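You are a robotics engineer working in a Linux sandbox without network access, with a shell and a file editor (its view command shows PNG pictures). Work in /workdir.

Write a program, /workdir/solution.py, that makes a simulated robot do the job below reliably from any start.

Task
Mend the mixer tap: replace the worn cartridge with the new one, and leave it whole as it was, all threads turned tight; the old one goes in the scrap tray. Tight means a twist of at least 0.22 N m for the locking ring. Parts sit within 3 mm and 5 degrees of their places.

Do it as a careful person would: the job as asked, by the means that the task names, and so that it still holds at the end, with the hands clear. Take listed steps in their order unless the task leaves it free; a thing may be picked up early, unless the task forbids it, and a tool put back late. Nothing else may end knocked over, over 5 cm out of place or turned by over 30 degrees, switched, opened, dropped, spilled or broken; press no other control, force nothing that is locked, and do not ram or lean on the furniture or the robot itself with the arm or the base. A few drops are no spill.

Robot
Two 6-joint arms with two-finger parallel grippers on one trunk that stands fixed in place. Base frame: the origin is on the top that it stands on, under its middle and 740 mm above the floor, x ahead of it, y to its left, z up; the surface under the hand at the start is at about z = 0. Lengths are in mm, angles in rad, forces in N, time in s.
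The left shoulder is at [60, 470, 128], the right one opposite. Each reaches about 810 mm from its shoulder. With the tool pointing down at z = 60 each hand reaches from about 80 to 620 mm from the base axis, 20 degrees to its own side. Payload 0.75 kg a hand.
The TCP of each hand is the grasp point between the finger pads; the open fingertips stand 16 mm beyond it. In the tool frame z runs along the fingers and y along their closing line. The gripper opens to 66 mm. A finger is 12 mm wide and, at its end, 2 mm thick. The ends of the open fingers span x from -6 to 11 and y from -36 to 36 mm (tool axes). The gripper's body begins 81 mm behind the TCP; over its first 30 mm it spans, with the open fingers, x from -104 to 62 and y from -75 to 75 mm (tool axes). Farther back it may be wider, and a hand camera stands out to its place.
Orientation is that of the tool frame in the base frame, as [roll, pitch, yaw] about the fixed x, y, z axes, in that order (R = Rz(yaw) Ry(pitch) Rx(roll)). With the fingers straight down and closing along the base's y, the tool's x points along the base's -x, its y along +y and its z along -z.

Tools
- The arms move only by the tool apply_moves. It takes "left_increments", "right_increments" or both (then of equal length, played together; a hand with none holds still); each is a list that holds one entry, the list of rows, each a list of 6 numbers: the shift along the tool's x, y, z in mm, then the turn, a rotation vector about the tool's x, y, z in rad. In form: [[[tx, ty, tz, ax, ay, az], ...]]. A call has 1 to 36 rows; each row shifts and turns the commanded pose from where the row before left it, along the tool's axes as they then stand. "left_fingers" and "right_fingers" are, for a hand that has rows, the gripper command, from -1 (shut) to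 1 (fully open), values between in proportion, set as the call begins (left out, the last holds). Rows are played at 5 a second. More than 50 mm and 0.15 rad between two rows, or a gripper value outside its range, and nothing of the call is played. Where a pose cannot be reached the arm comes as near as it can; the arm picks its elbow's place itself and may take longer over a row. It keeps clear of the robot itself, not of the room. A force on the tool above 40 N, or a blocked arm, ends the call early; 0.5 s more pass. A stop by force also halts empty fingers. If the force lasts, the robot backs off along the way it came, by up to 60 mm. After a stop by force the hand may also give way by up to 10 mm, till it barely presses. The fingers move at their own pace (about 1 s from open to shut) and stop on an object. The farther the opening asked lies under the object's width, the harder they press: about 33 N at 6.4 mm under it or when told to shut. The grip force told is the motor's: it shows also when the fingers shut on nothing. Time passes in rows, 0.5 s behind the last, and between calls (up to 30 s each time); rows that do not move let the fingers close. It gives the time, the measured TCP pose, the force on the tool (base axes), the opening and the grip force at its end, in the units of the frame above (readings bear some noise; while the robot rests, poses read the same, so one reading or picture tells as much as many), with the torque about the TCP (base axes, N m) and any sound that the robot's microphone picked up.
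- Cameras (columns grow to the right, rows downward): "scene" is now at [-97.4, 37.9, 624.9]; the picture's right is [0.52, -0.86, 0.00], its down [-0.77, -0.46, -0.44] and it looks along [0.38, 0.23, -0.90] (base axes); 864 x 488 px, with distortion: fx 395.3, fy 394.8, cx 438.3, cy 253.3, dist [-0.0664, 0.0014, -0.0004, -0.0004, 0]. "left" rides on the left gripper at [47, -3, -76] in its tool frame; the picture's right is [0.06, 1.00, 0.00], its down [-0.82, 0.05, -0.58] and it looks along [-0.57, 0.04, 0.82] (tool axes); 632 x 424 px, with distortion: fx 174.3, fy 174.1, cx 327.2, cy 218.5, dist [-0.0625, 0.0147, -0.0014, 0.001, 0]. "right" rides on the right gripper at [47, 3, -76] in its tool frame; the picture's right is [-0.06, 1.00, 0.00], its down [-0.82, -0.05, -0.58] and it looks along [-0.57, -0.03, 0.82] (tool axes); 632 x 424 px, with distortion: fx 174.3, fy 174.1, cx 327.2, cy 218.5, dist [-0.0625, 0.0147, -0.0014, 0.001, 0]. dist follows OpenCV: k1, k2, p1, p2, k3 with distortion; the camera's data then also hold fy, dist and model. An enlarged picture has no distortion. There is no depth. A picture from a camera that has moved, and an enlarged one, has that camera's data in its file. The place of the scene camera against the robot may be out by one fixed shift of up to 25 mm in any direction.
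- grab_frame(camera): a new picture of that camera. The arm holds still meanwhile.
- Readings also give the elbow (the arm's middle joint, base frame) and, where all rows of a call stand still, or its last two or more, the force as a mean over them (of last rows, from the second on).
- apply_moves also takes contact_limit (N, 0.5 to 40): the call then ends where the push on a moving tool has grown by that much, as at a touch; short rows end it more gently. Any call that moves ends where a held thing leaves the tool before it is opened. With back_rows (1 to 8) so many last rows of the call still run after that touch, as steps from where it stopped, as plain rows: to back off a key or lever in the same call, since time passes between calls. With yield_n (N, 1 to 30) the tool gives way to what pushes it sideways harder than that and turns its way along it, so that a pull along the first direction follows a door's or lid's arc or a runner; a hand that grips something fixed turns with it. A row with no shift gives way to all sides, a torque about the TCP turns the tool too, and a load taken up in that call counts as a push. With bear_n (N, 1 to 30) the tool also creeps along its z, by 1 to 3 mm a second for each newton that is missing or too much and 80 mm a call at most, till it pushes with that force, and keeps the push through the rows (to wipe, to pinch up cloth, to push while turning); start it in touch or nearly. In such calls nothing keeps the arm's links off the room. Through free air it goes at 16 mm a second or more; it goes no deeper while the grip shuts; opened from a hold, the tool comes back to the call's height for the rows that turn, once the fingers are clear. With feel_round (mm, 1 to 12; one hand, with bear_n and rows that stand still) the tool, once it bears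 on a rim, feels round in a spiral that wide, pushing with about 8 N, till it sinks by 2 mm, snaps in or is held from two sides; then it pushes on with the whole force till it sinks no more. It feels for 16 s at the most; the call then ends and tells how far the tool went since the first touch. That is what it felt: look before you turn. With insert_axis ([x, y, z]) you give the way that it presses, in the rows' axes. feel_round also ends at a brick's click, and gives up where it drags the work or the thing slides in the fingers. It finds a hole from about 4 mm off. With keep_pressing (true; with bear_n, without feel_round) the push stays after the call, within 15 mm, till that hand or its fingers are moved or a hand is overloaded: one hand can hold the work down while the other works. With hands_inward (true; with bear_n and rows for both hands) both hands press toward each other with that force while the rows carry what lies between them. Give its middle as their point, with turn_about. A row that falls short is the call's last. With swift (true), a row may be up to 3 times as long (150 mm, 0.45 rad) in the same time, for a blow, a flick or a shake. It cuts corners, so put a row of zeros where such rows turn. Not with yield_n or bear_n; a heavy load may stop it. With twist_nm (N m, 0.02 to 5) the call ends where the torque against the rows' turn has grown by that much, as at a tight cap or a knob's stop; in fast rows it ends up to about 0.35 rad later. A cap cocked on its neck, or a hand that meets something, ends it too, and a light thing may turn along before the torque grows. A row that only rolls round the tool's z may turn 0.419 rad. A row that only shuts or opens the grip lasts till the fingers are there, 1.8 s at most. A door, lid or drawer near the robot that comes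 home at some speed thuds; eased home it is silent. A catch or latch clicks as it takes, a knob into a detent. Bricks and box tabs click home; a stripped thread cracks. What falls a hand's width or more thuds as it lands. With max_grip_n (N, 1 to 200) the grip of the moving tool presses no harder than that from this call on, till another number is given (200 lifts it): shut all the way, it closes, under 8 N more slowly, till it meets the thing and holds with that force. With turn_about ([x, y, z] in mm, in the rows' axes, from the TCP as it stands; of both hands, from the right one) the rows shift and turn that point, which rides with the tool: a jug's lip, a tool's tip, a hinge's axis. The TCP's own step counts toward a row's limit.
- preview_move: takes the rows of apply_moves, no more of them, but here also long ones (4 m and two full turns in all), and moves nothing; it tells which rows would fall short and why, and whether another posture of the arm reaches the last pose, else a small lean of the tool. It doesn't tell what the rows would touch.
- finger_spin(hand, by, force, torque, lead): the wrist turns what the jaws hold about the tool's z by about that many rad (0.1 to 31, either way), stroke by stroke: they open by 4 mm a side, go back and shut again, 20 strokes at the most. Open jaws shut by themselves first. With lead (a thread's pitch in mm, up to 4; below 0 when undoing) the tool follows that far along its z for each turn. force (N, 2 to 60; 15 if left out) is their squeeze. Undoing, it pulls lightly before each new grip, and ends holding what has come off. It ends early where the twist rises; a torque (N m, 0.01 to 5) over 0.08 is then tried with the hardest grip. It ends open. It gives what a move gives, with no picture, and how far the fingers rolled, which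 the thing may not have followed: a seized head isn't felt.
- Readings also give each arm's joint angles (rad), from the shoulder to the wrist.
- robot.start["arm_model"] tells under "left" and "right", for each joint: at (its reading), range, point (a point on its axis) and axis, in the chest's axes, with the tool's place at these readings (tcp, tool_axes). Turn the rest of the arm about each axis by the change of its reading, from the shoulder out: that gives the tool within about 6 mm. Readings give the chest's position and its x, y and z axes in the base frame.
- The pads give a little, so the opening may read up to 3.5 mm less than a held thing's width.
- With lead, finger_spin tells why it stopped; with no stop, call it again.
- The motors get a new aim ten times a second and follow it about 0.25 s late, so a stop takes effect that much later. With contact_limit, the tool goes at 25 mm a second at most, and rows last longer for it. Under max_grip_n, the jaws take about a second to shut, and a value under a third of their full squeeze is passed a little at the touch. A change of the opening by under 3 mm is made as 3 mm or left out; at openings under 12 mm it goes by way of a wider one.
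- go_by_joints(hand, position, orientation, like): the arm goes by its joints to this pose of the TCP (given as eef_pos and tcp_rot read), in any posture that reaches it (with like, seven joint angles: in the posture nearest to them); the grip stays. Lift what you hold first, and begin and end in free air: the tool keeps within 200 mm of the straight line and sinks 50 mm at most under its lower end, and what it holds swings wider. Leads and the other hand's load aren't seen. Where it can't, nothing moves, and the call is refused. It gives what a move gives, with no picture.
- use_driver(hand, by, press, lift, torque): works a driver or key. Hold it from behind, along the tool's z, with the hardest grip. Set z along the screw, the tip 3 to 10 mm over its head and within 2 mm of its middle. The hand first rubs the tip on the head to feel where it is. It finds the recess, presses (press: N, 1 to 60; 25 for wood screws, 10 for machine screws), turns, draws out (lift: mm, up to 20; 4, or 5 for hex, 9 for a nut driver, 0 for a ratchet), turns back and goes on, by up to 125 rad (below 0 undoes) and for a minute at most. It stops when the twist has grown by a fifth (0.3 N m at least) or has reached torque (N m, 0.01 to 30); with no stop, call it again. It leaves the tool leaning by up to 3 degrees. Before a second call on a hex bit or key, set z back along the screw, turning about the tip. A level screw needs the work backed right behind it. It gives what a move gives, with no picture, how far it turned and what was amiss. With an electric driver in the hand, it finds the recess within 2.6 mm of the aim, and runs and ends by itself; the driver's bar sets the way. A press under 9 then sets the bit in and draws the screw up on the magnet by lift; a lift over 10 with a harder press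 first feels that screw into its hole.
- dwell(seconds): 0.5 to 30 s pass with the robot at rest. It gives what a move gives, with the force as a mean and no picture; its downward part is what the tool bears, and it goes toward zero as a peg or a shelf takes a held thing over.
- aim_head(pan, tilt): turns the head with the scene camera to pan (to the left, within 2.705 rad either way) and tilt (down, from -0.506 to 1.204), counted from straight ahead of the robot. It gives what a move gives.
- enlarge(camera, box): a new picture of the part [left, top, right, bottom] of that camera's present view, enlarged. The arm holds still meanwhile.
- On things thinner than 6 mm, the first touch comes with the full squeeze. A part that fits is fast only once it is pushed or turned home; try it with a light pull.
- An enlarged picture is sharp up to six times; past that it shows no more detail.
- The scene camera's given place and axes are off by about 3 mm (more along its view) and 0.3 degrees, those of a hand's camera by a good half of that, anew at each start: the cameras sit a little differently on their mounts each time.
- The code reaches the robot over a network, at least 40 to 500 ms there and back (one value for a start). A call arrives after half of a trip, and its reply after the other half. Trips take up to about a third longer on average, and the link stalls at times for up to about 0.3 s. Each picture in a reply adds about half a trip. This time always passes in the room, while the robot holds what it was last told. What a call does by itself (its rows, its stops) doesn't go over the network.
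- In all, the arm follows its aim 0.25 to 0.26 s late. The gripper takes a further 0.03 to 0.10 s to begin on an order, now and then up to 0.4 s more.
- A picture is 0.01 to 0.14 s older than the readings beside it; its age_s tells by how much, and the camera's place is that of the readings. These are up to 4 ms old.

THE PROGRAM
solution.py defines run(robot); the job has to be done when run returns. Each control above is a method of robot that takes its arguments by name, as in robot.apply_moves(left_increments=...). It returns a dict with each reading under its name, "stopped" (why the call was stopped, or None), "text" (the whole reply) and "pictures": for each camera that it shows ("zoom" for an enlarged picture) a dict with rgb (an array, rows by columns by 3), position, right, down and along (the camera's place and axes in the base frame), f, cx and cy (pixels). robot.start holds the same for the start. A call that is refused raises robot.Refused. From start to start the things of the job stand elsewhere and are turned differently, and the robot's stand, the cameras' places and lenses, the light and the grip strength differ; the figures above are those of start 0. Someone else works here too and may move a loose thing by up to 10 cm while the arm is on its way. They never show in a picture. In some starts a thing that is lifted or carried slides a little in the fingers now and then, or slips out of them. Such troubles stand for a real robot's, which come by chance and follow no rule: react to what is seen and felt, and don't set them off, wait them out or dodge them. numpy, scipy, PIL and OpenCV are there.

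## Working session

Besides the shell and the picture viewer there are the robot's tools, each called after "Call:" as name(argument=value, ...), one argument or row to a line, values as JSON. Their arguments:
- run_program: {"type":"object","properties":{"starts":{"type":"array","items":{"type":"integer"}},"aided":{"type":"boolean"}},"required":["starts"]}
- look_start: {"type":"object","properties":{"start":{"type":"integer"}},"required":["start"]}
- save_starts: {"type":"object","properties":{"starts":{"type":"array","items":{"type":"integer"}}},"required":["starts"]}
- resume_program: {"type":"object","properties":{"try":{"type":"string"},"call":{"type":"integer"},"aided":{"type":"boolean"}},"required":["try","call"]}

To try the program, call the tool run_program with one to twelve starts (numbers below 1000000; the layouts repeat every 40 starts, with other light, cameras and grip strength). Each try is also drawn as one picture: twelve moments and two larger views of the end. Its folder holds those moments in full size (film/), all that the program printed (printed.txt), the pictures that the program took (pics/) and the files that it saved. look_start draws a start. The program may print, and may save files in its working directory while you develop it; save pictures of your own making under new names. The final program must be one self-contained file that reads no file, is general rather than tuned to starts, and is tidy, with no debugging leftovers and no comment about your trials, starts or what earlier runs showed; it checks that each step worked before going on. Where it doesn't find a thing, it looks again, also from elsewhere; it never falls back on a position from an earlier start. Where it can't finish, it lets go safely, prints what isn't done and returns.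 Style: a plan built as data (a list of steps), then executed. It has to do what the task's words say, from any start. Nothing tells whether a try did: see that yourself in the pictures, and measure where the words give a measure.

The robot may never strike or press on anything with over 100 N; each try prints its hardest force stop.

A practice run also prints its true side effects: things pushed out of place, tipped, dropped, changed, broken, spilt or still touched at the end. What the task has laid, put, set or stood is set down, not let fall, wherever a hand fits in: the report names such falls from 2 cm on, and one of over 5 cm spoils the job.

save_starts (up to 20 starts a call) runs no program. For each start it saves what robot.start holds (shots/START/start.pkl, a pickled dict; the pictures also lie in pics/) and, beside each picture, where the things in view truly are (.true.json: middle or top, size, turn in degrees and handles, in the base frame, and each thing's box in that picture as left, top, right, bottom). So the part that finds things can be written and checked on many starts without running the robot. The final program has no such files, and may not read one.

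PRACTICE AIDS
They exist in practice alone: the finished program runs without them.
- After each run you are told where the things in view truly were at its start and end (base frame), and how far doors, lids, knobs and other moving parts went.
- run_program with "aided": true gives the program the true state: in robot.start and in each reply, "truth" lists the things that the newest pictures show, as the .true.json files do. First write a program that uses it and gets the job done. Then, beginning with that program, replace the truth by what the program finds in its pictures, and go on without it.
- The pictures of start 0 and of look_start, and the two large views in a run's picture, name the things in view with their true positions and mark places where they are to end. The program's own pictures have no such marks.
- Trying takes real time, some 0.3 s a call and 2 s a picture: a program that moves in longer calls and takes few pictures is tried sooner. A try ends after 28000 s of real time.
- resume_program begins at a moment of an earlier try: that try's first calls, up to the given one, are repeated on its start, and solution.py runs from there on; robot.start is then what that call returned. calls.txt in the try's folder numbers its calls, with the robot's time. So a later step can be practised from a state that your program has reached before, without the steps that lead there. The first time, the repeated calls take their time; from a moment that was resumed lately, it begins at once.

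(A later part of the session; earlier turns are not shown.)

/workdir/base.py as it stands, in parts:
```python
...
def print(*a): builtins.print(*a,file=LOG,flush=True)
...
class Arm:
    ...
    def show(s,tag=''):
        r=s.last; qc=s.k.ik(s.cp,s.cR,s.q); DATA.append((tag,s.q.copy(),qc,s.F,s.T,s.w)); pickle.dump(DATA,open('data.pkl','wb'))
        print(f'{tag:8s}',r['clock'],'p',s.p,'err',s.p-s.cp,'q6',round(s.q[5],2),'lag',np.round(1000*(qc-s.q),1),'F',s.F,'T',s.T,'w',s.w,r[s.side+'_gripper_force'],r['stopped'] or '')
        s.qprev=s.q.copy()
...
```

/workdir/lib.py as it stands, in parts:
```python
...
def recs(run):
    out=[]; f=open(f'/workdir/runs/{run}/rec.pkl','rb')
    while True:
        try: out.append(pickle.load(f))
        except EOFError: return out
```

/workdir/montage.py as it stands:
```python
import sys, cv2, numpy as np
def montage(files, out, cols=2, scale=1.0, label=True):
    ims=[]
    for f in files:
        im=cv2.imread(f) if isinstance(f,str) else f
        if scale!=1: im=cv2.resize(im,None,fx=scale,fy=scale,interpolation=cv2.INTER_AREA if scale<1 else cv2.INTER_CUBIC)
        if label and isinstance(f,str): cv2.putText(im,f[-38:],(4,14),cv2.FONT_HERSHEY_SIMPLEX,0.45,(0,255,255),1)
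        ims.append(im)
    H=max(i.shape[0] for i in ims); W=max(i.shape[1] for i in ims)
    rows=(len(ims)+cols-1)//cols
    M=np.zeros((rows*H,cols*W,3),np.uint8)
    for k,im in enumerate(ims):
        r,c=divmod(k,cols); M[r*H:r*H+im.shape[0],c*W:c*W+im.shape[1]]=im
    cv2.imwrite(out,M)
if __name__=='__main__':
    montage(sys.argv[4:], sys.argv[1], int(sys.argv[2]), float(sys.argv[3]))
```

View /workdir/v/a.png

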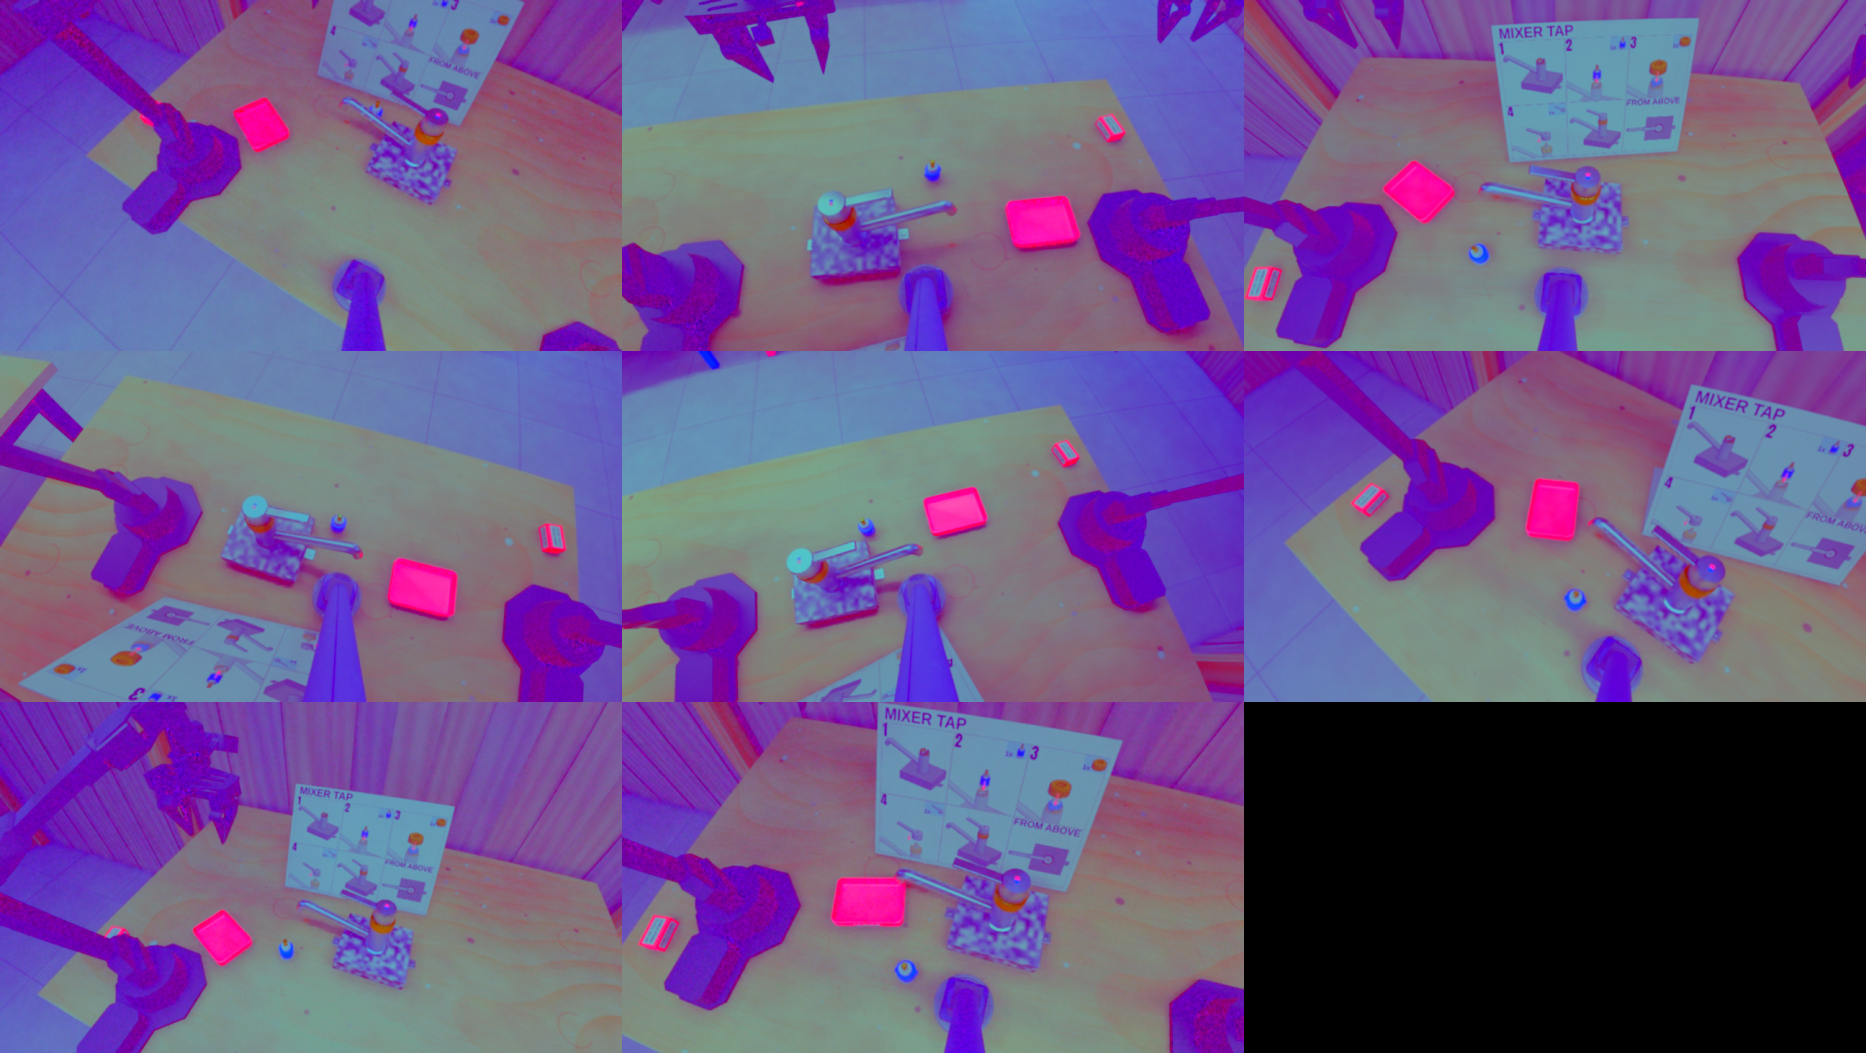

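```bash
cd /workdir && cat > src/10_head.py <<'E'
"""Replace the worn cartridge of a mixer tap.

Lengths are in mm, angles in rad, forces in N. Poses are 4 x 4 matrices in the base frame.
The frame of a part has its origin in the middle of its foot and z up along its axis.
"""
import cv2
import numpy as np
from scipy.ndimage import gaussian_filter, gaussian_filter1d, map_coordinates
from scipy.optimize import least_squares


class Trouble(Exception):
    """A step cannot go on as planned."""


E
cat > src/20_poses.py <<'E'
# ---------------------------------------------------------------- poses

def rotation(vector):
    return cv2.Rodrigues(np.array(vector, float))[0]


def rotation_vector(matrix):
    return cv2.Rodrigues(np.ascontiguousarray(matrix[:3, :3]))[0].ravel()


def frame(position, axes=np.eye(3)):
    pose = np.eye(4)
    pose[:3, :3], pose[:3, 3] = axes, position
    return pose


def upright(position, yaw=0.0):
    return frame(position, rotation([0, 0, yaw]))


def pointing_down(position, yaw):
    """Tool pose with the fingers straight down and the hand camera on the side of yaw."""
    return upright(position, yaw) @ np.diag([1.0, -1.0, -1.0, 1.0])


def raised(pose, height):
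    return frame([0, 0, height]) @ pose


def at_height(pose, height):
    return raised(pose, height - pose[2, 3])


def inverse(pose):
    return frame(-pose[:3, :3].T @ pose[:3, 3], pose[:3, :3].T)


def placed(pose, points):
    return np.asarray(points, float) @ pose[:3, :3].T + pose[:3, 3]


def difference(goal, pose):
    """Shift and turn, in base axes, that lead from pose to goal."""
    return np.r_[goal[:3, 3] - pose[:3, 3], rotation_vector(goal[:3, :3] @ pose[:3, :3].T)]


def yaw_of(pose):
    return np.arctan2(pose[1, 0], pose[0, 0])


def wrapped(angle, period=2 * np.pi):
    return (angle + period / 2) % period - period / 2


def length(vectors):
    return np.linalg.norm(vectors, axis=-1)


def unit(vectors):
    return vectors / np.maximum(length(vectors), 1e-9)[..., None]


E
cat > src/30_hand.py <<'E'
# ---------------------------------------------------------------- arms

JOINTS = [0, 1, 3, 4, 5, 6]
FINGERTIP = 16.0
POST = np.zeros(2)


class Chain:
    """Kinematics of one arm."""

    def __init__(self, model, chest):
        self.rest = np.array(model["at"])[JOINTS]
        self.points = np.array(model["point"])[JOINTS] + chest
        self.axes = unit(np.array(model["axis"])[JOINTS])
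        self.low, self.high = np.array(model["range"])[JOINTS].T
        left, _, right = np.linalg.svd(np.array(model["tool_axes"]).T)
        self.tool = frame(np.array(model["tcp"]) + chest, left @ right)
        self.shoulder = self.points[0, :2]

    def forward(self, angles, with_jacobian=False):
        pose, axes, points = np.eye(4), [], []
        for axis, point, angle in zip(self.axes, self.points, angles - self.rest):
            axes.append(pose[:3, :3] @ axis)
            points.append(placed(pose, point))
            turn = rotation(axis * angle)
            pose = pose @ frame(point - turn @ point, turn)
        pose = pose @ self.tool
        if not with_jacobian:
            return pose
        return pose, np.hstack([np.cross(axes, pose[:3, 3] - points), axes]).T

    def solve(self, goal, angles=None):
        """Joint angles for a pose, near the given ones or elbow up; None if there are none."""
        fresh = angles is None
        if fresh:
            x, y = goal[:2, 3] - self.shoulder
            angles = np.array([np.arctan2(y, x) * self.axes[0, 2], 0, 1.6, 0, 1.54, 0])
            angles[5] = wrapped(yaw_of(goal) - yaw_of(self.forward(angles)))
        for _ in range(40):
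            pose, jacobian = self.forward(angles, True)
            error = difference(goal, pose)
            if length(error[:3]) < 0.01 and length(error[3:]) < 1e-4:
                return np.r_[angles[:5], wrapped(angles[5])] if fresh else angles
            step = np.linalg.lstsq(jacobian, error, rcond=None)[0]
            angles = angles + step / max(1.0, np.abs(step).max() / 0.3)
        return None

    def allows(self, angles, margin=0.02):
        return angles is not None and bool(np.all((angles > self.low + margin) & (angles < self.high - margin)))


class Hand:
    """One arm with its gripper and camera. It corrects for the joints' zero errors and friction."""

    def __init__(self, robot, side):
        self.robot, self.side = robot, side
        self.chain = Chain(robot.start["arm_model"][side], np.array(robot.start["chest position"]))
        self.offsets = np.zeros(6)      # true joint angles less their readings
        self.bias = np.zeros(6)         # learnt part of the lead that the command needs
        self._read(robot.start)
        self.command = self.reading
        self.stated_mount = inverse(self.reading) @ stated_pose(robot.start["pictures"][side])
        self.mount = self.stated_mount  # the camera in the tool frame

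    # -- state

    def _read(self, reply):
        roll, pitch, yaw = reply[self.side + "_tcp_rot"]
        axes = rotation([0, 0, yaw]) @ rotation([0, pitch, 0]) @ rotation([roll, 0, 0])
        self.reading = frame(reply[self.side + "_eef_pos"], axes)
        angles = np.array(reply[self.side + "_joint angles"])[JOINTS]
        exact = self.chain.solve(self.reading, angles)
        self.angles = angles if exact is None else exact
        self.force = np.array(reply.get(self.side + "_mean force", reply[self.side + "_force"]))
        self.twist = float(np.array(reply[self.side + "_torque"]) @ axes[:, 2])
        self.width = reply[self.side + "_gripper_width"]
        self.stopped = reply.get("stopped")

    @property
    def tool(self):
        return self.chain.forward(self.angles + self.offsets)

    def angles_for(self, goal, near=None):
        angles = self.chain.solve(goal, None if near is None else near + self.offsets)
        return None if angles is None else angles - self.offsets

    def reaches(self, goal, margin=0.04):
        return self.chain.allows(self.angles_for(goal), margin)

    def yaw_for(self, place, wrist):
        """The yaw that the tool has over a place when its last joint stands at wrist."""
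        x, y = np.asarray(place)[:2] - self.chain.shoulder
        return np.arctan2(y, x) + np.pi + wrist + self.offsets[5]

    # -- pictures

    def look(self, points=None):
        """A picture of the hand camera; enlarged around the points if there are any."""
        if points is None:
            picture = self.robot.grab_frame(camera=self.side)["pictures"][self.side]
        else:
            whole = View(self.robot.start["pictures"][self.side], self.tool @ self.mount)
            picture = self.robot.enlarge(camera=self.side, box=whole.box_round(points))["pictures"]["zoom"]
        angles = self.chain.solve(stated_pose(picture) @ inverse(self.stated_mount), self.angles)
        view = View(picture, None)
        view.angles = self.angles if angles is None else angles
        view.pose = self.camera_at(view.angles)
        return view

    def camera_at(self, angles):
        return self.chain.forward(angles + self.offsets) @ self.mount

    # -- moves

    def _rows(self, commands):
        rows, last = [], self.command
        for command in commands:
            step = inverse(last) @ command
            turn = rotation_vector(step)
            parts = int(max(length(step[:3, 3]) / 49, length(turn) / 0.148)) + 1
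            for part in range(parts):
                shift = rotation(-turn * part / parts) @ step[:3, 3] / parts
                rows.append(np.r_[shift, turn / parts].tolist())
            last = command
        return rows

    def _play(self, rows, **options):
        for first in range(0, len(rows), 36):
            batch = rows[first:first + 36]
            self._read(self.robot.apply_moves(**{self.side + "_increments": [batch]}, **options))
            if self.stopped:
                self.command = self.reading
                return False
            for row in batch:
                self.command = self.command @ frame(row[:3], rotation(row[3:]))
        return True

    def _lead(self, directions, angles):
        """How far the command must run ahead of joints that move in these directions."""
        load = 0.035 * (length(self.chain.forward(angles)[:2, 3] - self.chain.shoulder) - 250)
        friction = np.array([2.5, 11.5 + load, 8, 2, 3.5, 2.5])
        return self.bias + (directions * friction - [0, 6.5 + load, 0, 0, 0, 0]) / 1000

    def _commands(self, path):
        steps = np.diff([self.angles, *path], axis=0)
        return [self.chain.forward(angles + self._lead(np.tanh(step / 0.002), angles))
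                for angles, step in zip(path, steps)]

    def follow(self, path):
        """Go through a list of joint angles. False if the move was stopped."""
        before = path[-2] if len(path) > 1 else self.angles
        if not self._play(self._rows(self._commands(path))):
            return False
        self._learn(np.where(np.abs(path[-1] - before) > 0.004, np.sign(path[-1] - before), 0), 0.4)
        return True

    def _lag(self):
        aim = self.chain.solve(self.command, self.angles)
        return self._lead(np.zeros(6), self.angles) if aim is None else aim - self.angles

    def _learn(self, directions, gain):
        surprise = np.clip(self._lag() - self._lead(directions, self.angles), -0.01, 0.01)
        self.bias = self.bias + gain * np.abs(directions) * surprise

    def _posture(self, pose, wrist):
        """Joint angles for a pose on the way; far out the tool leans as much as it has to."""
        outward = unit(np.r_[pose[:2, 3] - self.chain.shoulder, 0])
        for lean in np.arange(0, 0.6, 0.03):
            angles = self.angles_for(frame(pose[:3, 3], rotation(np.cross(outward, [0, 0, lean])) @ pose[:3, :3]))
            if angles is not None and self.chain.allows(np.r_[angles[:5], 0], 0.05):
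                return np.r_[angles[:5], wrist]
        raise Trouble("the %s arm cannot reach there" % self.side)

    def line(self, goal, step):
        """Joint angles along the straight way to a nearby pose."""
        start, angles, path = self.tool, self.angles, []
        change = difference(goal, start)
        count = int(max(length(change[:3]) / step, length(change[3:]) / 0.12)) + 1
        for share in np.arange(1, count + 1) / count:
            pose = frame(start[:3, 3] + share * change[:3], rotation(share * change[3:]) @ start[:3, :3])
            angles = self.angles_for(pose, angles)
            if angles is None:
                raise Trouble("the %s arm cannot reach there" % self.side)
            path.append(angles)
        return path

    def move(self, goal, step=15):
        return self.follow(self.line(goal, step))

    def route(self, goal, height, berth):
        """Joint angles for going up to height, across round the camera post, and down to the goal."""
        start, final = self.tool, self.angles_for(goal)
        if not self.chain.allows(final):
            raise Trouble("the %s arm cannot reach there" % self.side)
        here, there = start[:2, 3], goal[:2, 3]
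        first, last = max(height, start[2, 3]), max(height, goal[2, 3])
        path = [self._posture(at_height(start, z), self.angles[5]) for z in spaced(start[2, 3], first, 30)]
        count = int(max(length(there - here) / 30, abs(last - first) / 30, abs(final[5] - self.angles[5]) / 0.135)) + 1
        for share in np.arange(0, count + 1) / count:
            place = here + (there - here) * share
            for centre, room in ((POST, berth), (self.chain.shoulder, 220)):
                ends = min(length(here - centre) + 450 * share, length(there - centre) + 450 * (1 - share), room)
                place = centre + unit(place - centre) * max(length(place - centre), ends)
            pose = frame(np.r_[place, first + (last - first) * share], goal[:3, :3])
            path.append(self._posture(pose, self.angles[5] + (final[5] - self.angles[5]) * share))
        path += [self._posture(at_height(goal, z), final[5]) for z in [last, *spaced(last, goal[2, 3], 25)][:-1]]
        return path + [final]

    def travel(self, goal, height):
        for berth in (170, 230):
            path = self.route(goal, height, berth)
            if min(length(self.chain.forward(angles)[:2, 3] - POST) for angles in path) > 200:
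                break
            rows = self._rows(self._commands(path)[1::len(path) // 30 + 1])[:36]
            if "every row is in reach" in self.robot.preview_move(**{self.side + "_increments": [rows]})["text"]:
                break
        if not self.follow(path):
            raise Trouble("the %s arm was stopped on its way (%s)" % (self.side, self.stopped))

    def nudge(self, change, learn=True):
        """Ask the joints for one small change, each from the edge of its friction."""
        directions = np.sign(change) * (np.abs(change) > np.array([0.8, 1.2, 1.2, 1.2, 1.2, 3]) / 1000)
        lag, lead, before = self._lag(), self._lead(directions, self.angles), self.angles
        lead = np.where((directions == 0) | (directions * (lag - lead) > 0), lag, lead)
        free = self._play(self._rows([self.chain.forward(before + np.abs(directions) * change + lead)]))
        if free and learn:
            self._learn(directions * ((self.angles - before) * directions > 0.0015), 0.6)
        return free

    def settle(self, goal, across=0.5, along=1.5, tries=7):
        """Bring the tool exactly to a nearby pose. The wrist takes up the last of the error."""
        for _ in range(tries):
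            pose, jacobian = self.chain.forward(self.angles + self.offsets, True)
            error = difference(goal, pose)
            aside, level = length(error[:2]), abs(error[2]) < along
            if aside < across and level and length(error[3:]) < 0.012:
                break
            change = np.linalg.solve(jacobian, error)
            if aside < 1.5 and level and length(error[3:]) < 0.008:
                change = np.r_[0, 0, 0, np.linalg.solve(jacobian[[0, 1, 5], 3:], error[[0, 1, 5]])]
            if not self.nudge(change):
                raise Trouble("the %s hand met something" % self.side)

    def lower(self, goal, step=2.5, push=7.0):
        """Go down to a pose in small steps. True if the tool met that push before it got there."""
        free_force = 6.0
        for _ in range(int(max(0, self.tool[2, 3] - goal[2, 3]) / step) + 12):
            pose, jacobian = self.chain.forward(self.angles + self.offsets, True)
            error = difference(goal, pose)
            if error[2] > -0.7:
                return False
            error[2] = max(error[2], -step)
            if not self.nudge(np.linalg.solve(jacobian, error), learn=self.force[2] < free_force + 3):
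                return True
            if self.force[2] > free_force + push:
                return True
        return True

    def relax(self):
        """Take the push out of the joints and leave the tool where it is."""
        self._play(self._rows([self.chain.forward(self.angles + self._lead(np.zeros(6), self.angles))]))

    def roll(self, angle, advance=0.0, pace=0.35, **options):
        """Turn about the tool's axis (clockwise from above) while going along it."""
        count = int(abs(angle) / pace) + 1
        return self._play([[0, 0, advance / count, 0, 0, angle / count]] * count, **options)

    def fingers(self, opening):
        self._play([[0.0] * 6], **{self.side + "_fingers": float(np.clip(opening / 33 - 1, -1, 1))})
        return self.width


def spaced(start, end, step):
    """Even steps from start, which is left out, to end."""
    count = int(np.ceil(abs(end - start) / step - 0.01))
    return list(np.linspace(start, end, count + 1)[1:])


E
cat > src/40_view.py <<'E'
# ---------------------------------------------------------------- pictures

def stated_pose(picture):
    left, _, right = np.linalg.svd(np.column_stack([picture[axis] for axis in ("right", "down", "along")]))
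    return frame(picture["position"], left @ right)


class View:
    """A picture with its lens and the pose of its camera."""

    def __init__(self, picture, pose):
        self.rgb, self.pose, self.angles = picture["rgb"], pose, None
        self.focal = np.array([picture["f"], picture.get("fy", picture["f"])])
        self.centre = np.array([picture["cx"], picture["cy"]])
        self.distortion = np.array(picture.get("dist", np.zeros(5)), float)
        self.size = np.array(self.rgb.shape[1::-1])

    def pixels(self, points, camera=None):
        """Where points appear; those behind or far beside the camera land outside the picture."""
        local = placed(inverse(self.pose if camera is None else camera), points)
        depth = np.maximum(local[..., 2], 1e-3)
        x, y = local[..., 0] / depth, local[..., 1] / depth
        k1, k2, p1, p2, _ = self.distortion
        square = np.minimum(x * x + y * y, 6)
        gain = 1 + k1 * square + k2 * square * square
        bent = np.stack([x * gain + 2 * p1 * x * y + p2 * (square + 2 * x * x),
                         y * gain + p1 * (square + 2 * y * y) + 2 * p2 * x * y], -1)
        return np.clip(self.centre + self.focal * bent, -1e4, 1e4)

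    def box_round(self, points):
        pixels = np.clip(self.pixels(points), 0, self.size)
        low, high = pixels.min(0), pixels.max(0)
        half = self.size / 2 * np.clip(((high - low + 8) / self.size).max(), 1 / 6, 1)
        middle = np.clip((low + high) / 2, half, self.size - half)
        return [int(round(edge)) for edge in np.r_[middle - half, middle + half]]

    def read(self, image, points):
        """The values of an image at the places where points appear; NaN outside it."""
        return sample(image, self.pixels(points))

    def wood(self):
        """The log colour of the table top, which serves as the white balance."""
        log = np.log(cv2.GaussianBlur(self.rgb.astype(np.float32), (0, 0), 0.8) + 4)
        red, yellow = log[..., 0] - log[..., 1], log[..., 1] - log[..., 2]
        likely = (log[..., 1] > 4.1) & (yellow > 0.16) & (yellow < 0.6) & (self.rgb.max(2) < 250)
        votes, reds, yellows = np.histogram2d(red[likely], yellow[likely], [60, 44], [[0, 0.6], [0.16, 0.6]],
                                              weights=(np.exp(log[..., 1]) * yellow)[likely] ** 2)
        row, column = np.unravel_index(gaussian_filter(votes, 2).argmax(), votes.shape)
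        alike = likely & (np.hypot(red - reds[row], yellow - yellows[column]) < 0.06)
        if alike.sum() < 500:
            raise Trouble("the table top is not in sight")
        return np.median(log[alike], axis=0)

    def colours(self, wood, blur=0.8):
        return Colours(np.log(cv2.GaussianBlur(self.rgb.astype(np.float32), (0, 0), blur) + 4) - wood)


class Colours:
    """How much redder, yellower and lighter than the table top each pixel is, and what it may show."""

    def __init__(self, log):
        self.log = log
        self.redness, self.yellowness, self.light = log[..., 0] - log[..., 1], log[..., 1] - log[..., 2], log[..., 1]
        self.dark = self.light < -1.1
        self.blue = (self.redness + self.yellowness < -0.85) & (self.light > -1.8)
        self.red = (self.redness > 0.35) & (self.yellowness < 0.1) & (log[..., 0] > -1.2)
        self.brass = (self.yellowness > 0.28) & (self.redness < 0.35) & (self.light > -1.6)
        self.grey = (self.yellowness < -0.13) & ~self.blue & ~self.red
        self.wood = ~(self.dark | self.blue | self.red | self.brass | self.grey)


def sample(image, pixels):
    return map_coordinates(image.astype(np.float32, copy=False), [pixels[..., 1], pixels[..., 0]], order=1, cval=np.nan)


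class Plan:
    """A grid over a level plane, for maps seen from above."""

    def __init__(self, middle, reach, cell, height):
        axis = np.arange(-reach, reach + cell / 2, cell)
        x, y = np.meshgrid(axis + middle[0], axis + middle[1])
        self.points, self.cell = np.dstack([x, y, np.full(x.shape, float(height))]), cell

    def map(self, view, image):
        return np.nan_to_num(view.read(image, self.points)).astype(np.float32)

    def rectangle(self, half, yaw, reach):
        """A stencil of a rectangle turned by yaw, in a square of the given reach."""
        axis = np.arange(-(reach // self.cell), reach // self.cell + 1) * self.cell
        x, y = np.meshgrid(axis, axis)
        along, across = x * np.cos(yaw) + y * np.sin(yaw), y * np.cos(yaw) - x * np.sin(yaw)
        return ((np.abs(along) < half[0]) & (np.abs(across) < half[1])).astype(np.float32)

    def best_rectangle(self, inside, outside, half, band, yaws):
        """The pose and score of the rectangle with the most of one map in it and of the other round it."""
        best, reach = (None, -np.inf), length(np.add(half, band))
        for yaw in yaws:
            core = self.rectangle(half, yaw, reach)
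            rim = self.rectangle(np.add(half, band), yaw, reach) - core
            score = sum(cv2.filter2D(image, -1, stencil / stencil.sum(), borderType=cv2.BORDER_CONSTANT)
                        for image, stencil in ((inside, core), (outside, rim)))
            if score.max() > best[1]:
                best = upright(self.points[np.unravel_index(score.argmax(), score.shape)], yaw), score.max()
        return best


class Edges:
    """Points on the edges of a model, each with the edge's direction, matched to a picture."""

    def __init__(self, view, camera, points, tangents, channels, reach, least, signed=False):
        """camera is the camera's pose in the model's frame. Looks for the strongest step within reach pixels.

        With signed, only a rise of the one channel toward the right of the edge's direction counts.
        """
        centres = view.pixels(points, camera)
        along = unit(view.pixels(points + 0.1 * tangents, camera) - centres)
        normals = np.column_stack([-along[:, 1], along[:, 0]])
        offsets = np.arange(-reach - 4, reach + 4.01, 0.5)
        lines = centres[:, None] + offsets[:, None] * normals[:, None]
        profiles = np.array([sum(sample(channel, lines + side * along[:, None]) for side in (-2.5, -0.8, 0.8, 2.5)) / 4
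                             for channel in channels])
        slopes = gaussian_filter1d(np.nan_to_num(profiles), 2.4, axis=2, order=1) * 6
        strength = (slopes[0] if signed else np.sqrt((slopes ** 2).sum(0)))[:, 7:-7]
        offsets, rows = offsets[7:-7], np.arange(len(points))
        peaks = (strength[:, 1:-1] >= strength[:, :-2]) & (strength[:, 1:-1] >= strength[:, 2:])
        worth = peaks * np.minimum(strength[:, 1:-1], 4 * least + 0.1 * strength[:, 1:-1])
        best = 1 + (worth * (1 - 0.6 * np.abs(offsets[1:-1]) / reach)).argmax(1)
        before, peak, after = (strength[rows, best + side] for side in (-1, 0, 1))
        fine = 0.25 * (before - after) / np.minimum(before - 2 * peak + after, -1e-6)
        self.inside = np.isfinite(profiles).all((0, 2))
        self.found = self.inside & (peak > least) & peaks[rows, best - 1]
        self.view, self.points, self.normals = view, points[self.found], normals[self.found]
        self.targets = (centres + (offsets[best] + fine)[:, None] * normals)[self.found]

    def misses(self, camera):
        """How far, in pixels, each matched point lies from its edge."""
        return ((self.view.pixels(self.points, camera) - self.targets) * self.normals).sum(1)


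def polyline(corners, spacing):
    """Points along a chain of straight edges, clear of the corners, and their directions."""
    points, tangents = [], []
    for start, end in zip(np.array(corners[:-1], float), np.array(corners[1:], float)):
        count = max(2, int(length(end - start) / spacing))
        points.append(start + (end - start) * ((np.arange(count) + 1) / (count + 1))[:, None])
        tangents.append(np.tile(unit(end - start), (count, 1)))
    return np.vstack(points), np.vstack(tangents)


E
cat > off.py <<'E'
"""offline helpers: loads the program's parts into this namespace"""
import glob,json,pickle,sys,os
for _f in sorted(glob.glob('/workdir/src/[1-8]*.py')): exec(compile(open(_f).read(),_f,'exec'))
from plot import panel,save
from montage import montage
np.set_printoptions(precision=2, suppress=True, linewidth=190)
def load(path):
    path=path.replace('.png','').replace('.json',''); d=json.load(open(path+'.json')); d['rgb']=cv2.imread(path+'.png')[:,:,::-1].copy(); return d
def recs(run):
    out=[]; f=open(f'/workdir/runs/{run}/rec.pkl','rb')
    while True:
        try: out.append(pickle.load(f))
        except (EOFError,pickle.UnpicklingError): return out
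class Stub:
    def __init__(s,start): s.start=start
def shot(s): return pickle.load(open(f'/workdir/shots/{s}/start.pkl','rb'))
def things(s): return {t['name']:t for c in ('scene','left','right') for t in json.load(open(f'/workdir/shots/{s}/pics/000_{c}.true.json'))['things']}
def draw(view,sets,box=None,scale=1.5,gamma=0.7,text=''):
    x0,y0,x1,y1=box or (0,0,*view.size); c=cv2.resize(view.rgb[y0:y1,x0:x1,::-1],None,fx=scale,fy=scale,interpolation=cv2.INTER_CUBIC); c=np.clip(255*(c/255.)**gamma,0,255).astype(np.uint8)
    for uv,col in zip(sets,[(0,255,0),(0,0,255),(255,0,255),(255,255,0),(0,255,255)]*5):
        for u,v in (np.reshape(uv,(-1,2))-[x0,y0]+.5)*scale-.5:
            if 0<=u<c.shape[1] and 0<=v<c.shape[0]: cv2.circle(c,(int(round(u)),int(round(v))),1,col,-1)
    cv2.putText(c,text,(4,16),0,0.5,(0,255,255),1)
    return c
E
cat > an5.py <<'E'
from off import *
# finger silhouette model from the zooms and the start pictures
items=[]
for run in ('013_start0','013_start1','013_start4','013_start12'):
    D=recs(run); st=D[0][2]; h=Hand(Stub(st),'left'); h.width=D[-3][2]['left_gripper_width']
    items.append((View(load(sorted(glob.glob(f'runs/{run}/pics/*zoom.png'))[-1]),None),h.stated_mount,h.width,'left',1))
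for s in range(20):
    st=shot(s)
    for side in ('left','right'):
        h=Hand(Stub(st),side); items.append((View(st['pictures'][side],None),h.stated_mount,h.width,side,0))
def model(m,w):
    xa,xb,z,ux,uy,vx,dy=m; P=[];T=[]
    for s in (1,-1):
        h=w/2+dy; A=np.array([xa,h,z]); B=np.array([xb,h,z]); O=np.array([xa,h+2,z])
        for c in ([O+[ux*22,uy*22,-22],O],[A,B],[B,B+[vx*30,0,-30]]):
            s_=np.linspace(.12,.88,14)[:,None]; p=c[0]+(c[1]-c[0])*s_; t=np.tile(unit(c[1]-c[0]),(14,1))
            P.append(p*[1,s,1]); T.append(t*[1,s,1]*s)
    return np.vstack(P),np.vstack(T)
m=np.array([7,-4,16,0.3,0.5,-0.3,0]); X=np.zeros((len(items),3))
def cam(M,x): return frame(x)@M
for it,reach in enumerate((7,5,3,2,1.2,1.2)):
    E=[]
    for (v,M,w,side,zoom),x in zip(items,X):
        g=np.log(v.rgb.astype('f').mean(2)+20); E.append(Edges(v,cam(M,x),*model(m,w),[g],reach*v.focal[0]/174,0.15,True))
    def res(y):
        r=[]
        for e,(v,M,w,side,zoom),x in zip(E,items,y[7:].reshape(-1,3)):
            e.points=model(y[:7],w)[0][e.found]; r+=[e.misses(cam(M,x))*(2 if zoom else 3),x/1.7]
        return np.concatenate(r+[[(y[2]-16)*30,y[6]*30]])
    from scipy.sparse import lil_matrix
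    n=[e.found.sum()+3 for e in E]; S=lil_matrix((sum(n)+2,7+X.size)); S[:,:7]=1
    for i,a in enumerate(np.cumsum([0]+n[:-1])): S[a:a+n[i],7+3*i:10+3*i]=1
    s=least_squares(res,np.r_[m,X.ravel()],loss='soft_l1',jac_sparsity=S,max_nfev=15); m=s.x[:7]; X=s.x[7:].reshape(-1,3); print(m,np.mean(n),np.median(abs(s.fun)))
print(X[:4]); print(X[[4,6,12,28]]); print('mean',X[4::2].mean(0),X[5::2].mean(0),'sd',X[4:].std(0))
montage([draw(v,[v.pixels(model(m,w)[0],cam(M,x))],None if z else (200,130,460,300),1 if z else 2.43) for (v,M,w,side,z),x in list(zip(items,X))[:9]],'v/a.png',3)
E
python3 an5.py
```

```text
[ 8.26 -1.14 16.    0.23  0.27 -0.15  0.01] 81.75 0.6693121469421877
[ 8.35 -1.2  16.01  0.22  0.36 -0.17 -0.13] 86.31818181818181 0.36742788371887675
[ 8.25 -1.37 16.    0.22  0.39 -0.17  0.  ] 84.77272727272727 0.3546105234922648
[ 8.27 -1.35 16.    0.22  0.39 -0.17 -0.  ] 84.11363636363636 0.3497831096128956
[ 8.28 -1.35 16.    0.21  0.4  -0.17 -0.01] 83.52272727272727 0.3593711580801662
[ 8.29 -1.35 16.    0.21  0.41 -0.17 -0.01] 83.54545454545455 0.3601441987056137
[[-0.49 -0.62 -1.95]
 [ 0.21 -1.57  0.03]
 [-2.63  0.62  0.85]
 [ 2.4   1.98  0.17]]
[[-0.7  -0.39 -1.71]
 [ 0.03 -1.34  0.97]
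 [-2.8   0.86  1.35]
 [ 2.06  2.2   1.22]]
mean [0.02 0.54 0.01] [ 0.07  0.19 -0.82] sd [1.46 1.36 1.98]
```

View /workdir/v/a.png

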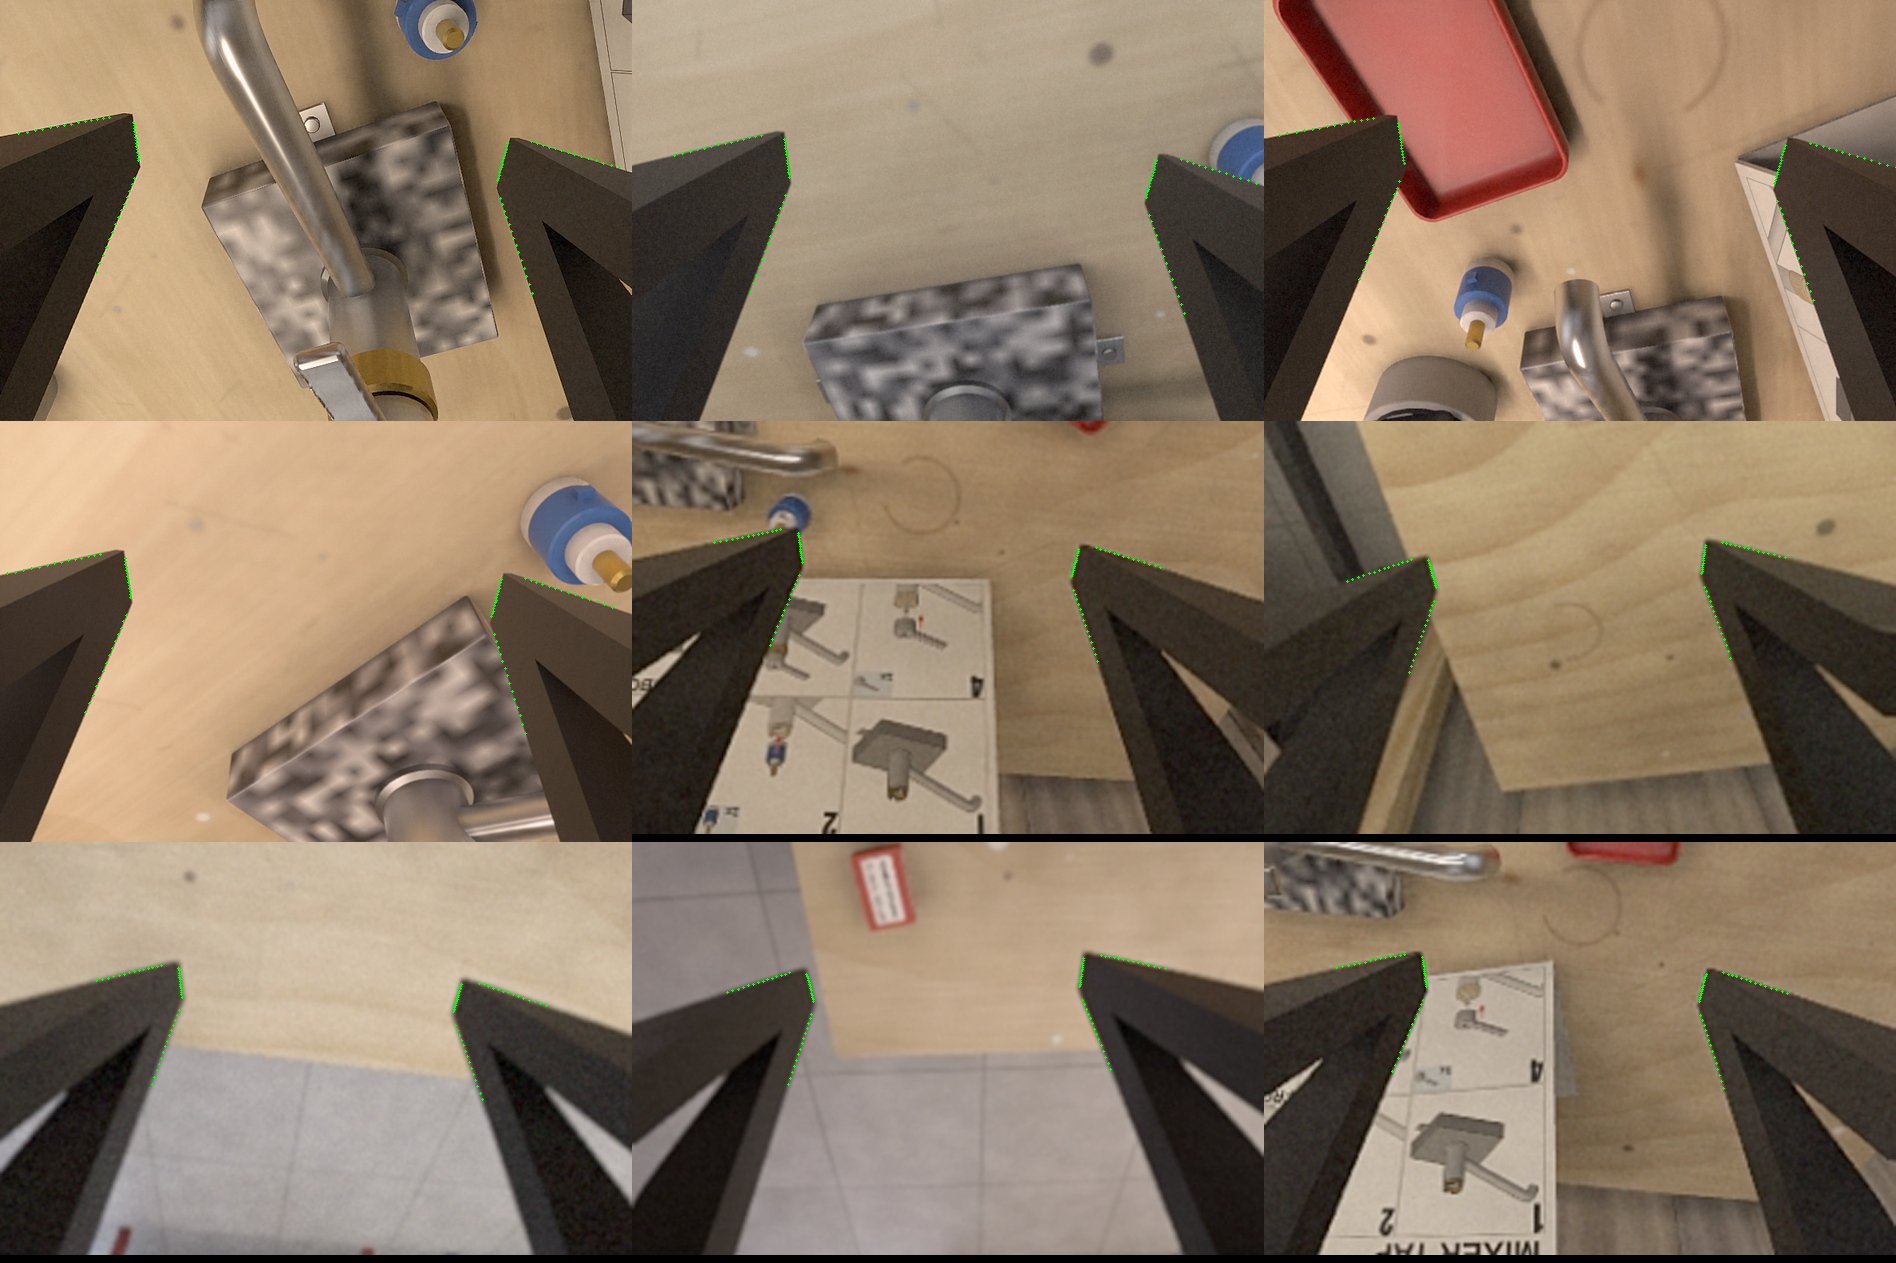

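```bash
cd /workdir && ls src && cat > an6.py <<'E'
from off import *
BLOCK=np.array([85.,75.]); BLOCK_TOP=40
def granite(view,colours):
    light=colours.light; size=max(1.0,view.focal[0]/130)
    rough=cv2.GaussianBlur(np.abs(light-cv2.GaussianBlur(light,(0,0),1.5*size)),(0,0),1.5*size)
    mean=cv2.GaussianBlur(light,(0,0),2*size)
    return colours.grey*np.clip(rough/0.13,0,1)*(mean>-1.2)
ims=[]
for s in range(20):
    st=shot(s); T=things(s); pic=st['pictures']['scene']; v=View(pic,stated_pose(pic)); c=v.colours(v.wood())
    pl=Plan([250,0],520,5,BLOCK_TOP); g=granite(v,c); G=pl.map(v,g); W=pl.map(v,c.wood)
    pose,score=pl.best_rectangle(G,0.4*W,BLOCK,25,np.radians(np.arange(0,180,10)))
    G2=G*(length(pl.points[...,:2]-pose[:2,3])>130); p2,s2=pl.best_rectangle(G2,0.4*W,BLOCK,25,np.radians(np.arange(0,180,30)))
    print(s,pose[:2,3]-T['locking ring']['centre'][:2],np.degrees(yaw_of(pose)).round(),round(score,2),round(s2,2),v.pose[:3,3])
    if s<10: ims.append((np.dstack([G,G,W*.5])*255).astype(np.uint8)[::-1])
montage(ims,'v/a.png',5,1.8)
E
python3 an6.py
```

```text
10_head.py
20_poses.py
30_hand.py
40_view.py
0 [-15.   0.] 90.0 1.17 1.02 [-97.4  37.9 624.9]
1 [25.  0.] 90.0 1.03 0.56 [-83.7 -10.6 628. ]
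2 [-5.  0.] 90.0 1.18 0.97 [-90.   13.1 623.3]
3 [-15.   5.] 90.0 1.2 0.95 [-97.7  39.  625.1]
4 [0. 0.] 90.0 1.14 0.93 [-90.8  -3.4 621.9]
5 [ -5. -10.] 90.0 1.18 0.93 [-96.4  46.4 629.6]
6 [-10.   0.] 90.0 1.18 0.94 [-71.2  33.3 647.3]
7 [-15.  10.] 90.0 1.13 0.94 [-83.4   5.7 627.8]
8 [-5.  5.] 90.0 1.17 0.91 [-102.4   34.2  620.2]
9 [-5.  0.] 90.0 1.13 0.91 [-89.3  17.1 624.5]
10 [-15.   0.] 90.0 1.15 0.97 [-77.6  24.2 636.6]
11 [-15.   0.] 90.0 1.18 0.98 [-82.   39.9 638.5]
12 [-5. 10.] 90.0 1.06 0.72 [-98.1  19.8 618.8]
13 [ 0. -5.] 90.0 1.1 0.96 [-77.3   7.1 633.5]
14 [0. 5.] 90.0 1.05 0.63 [-94.8 -15.6 620.2]
15 [5. 5.] 90.0 1.1 0.6 [-86.8  -5.6 625. ]
16 [-10.   0.] 90.0 1.14 0.94 [-88.2  27.  627.8]
17 [-15.  10.] 90.0 1.13 0.85 [-100.4   46.7  627. ]
18 [-15.   0.] 90.0 1.19 0.99 [-69.1  33.1 650. ]
19 [-5.  0.] 90.0 1.13 0.94 [-86.6  20.7 627.4]
```

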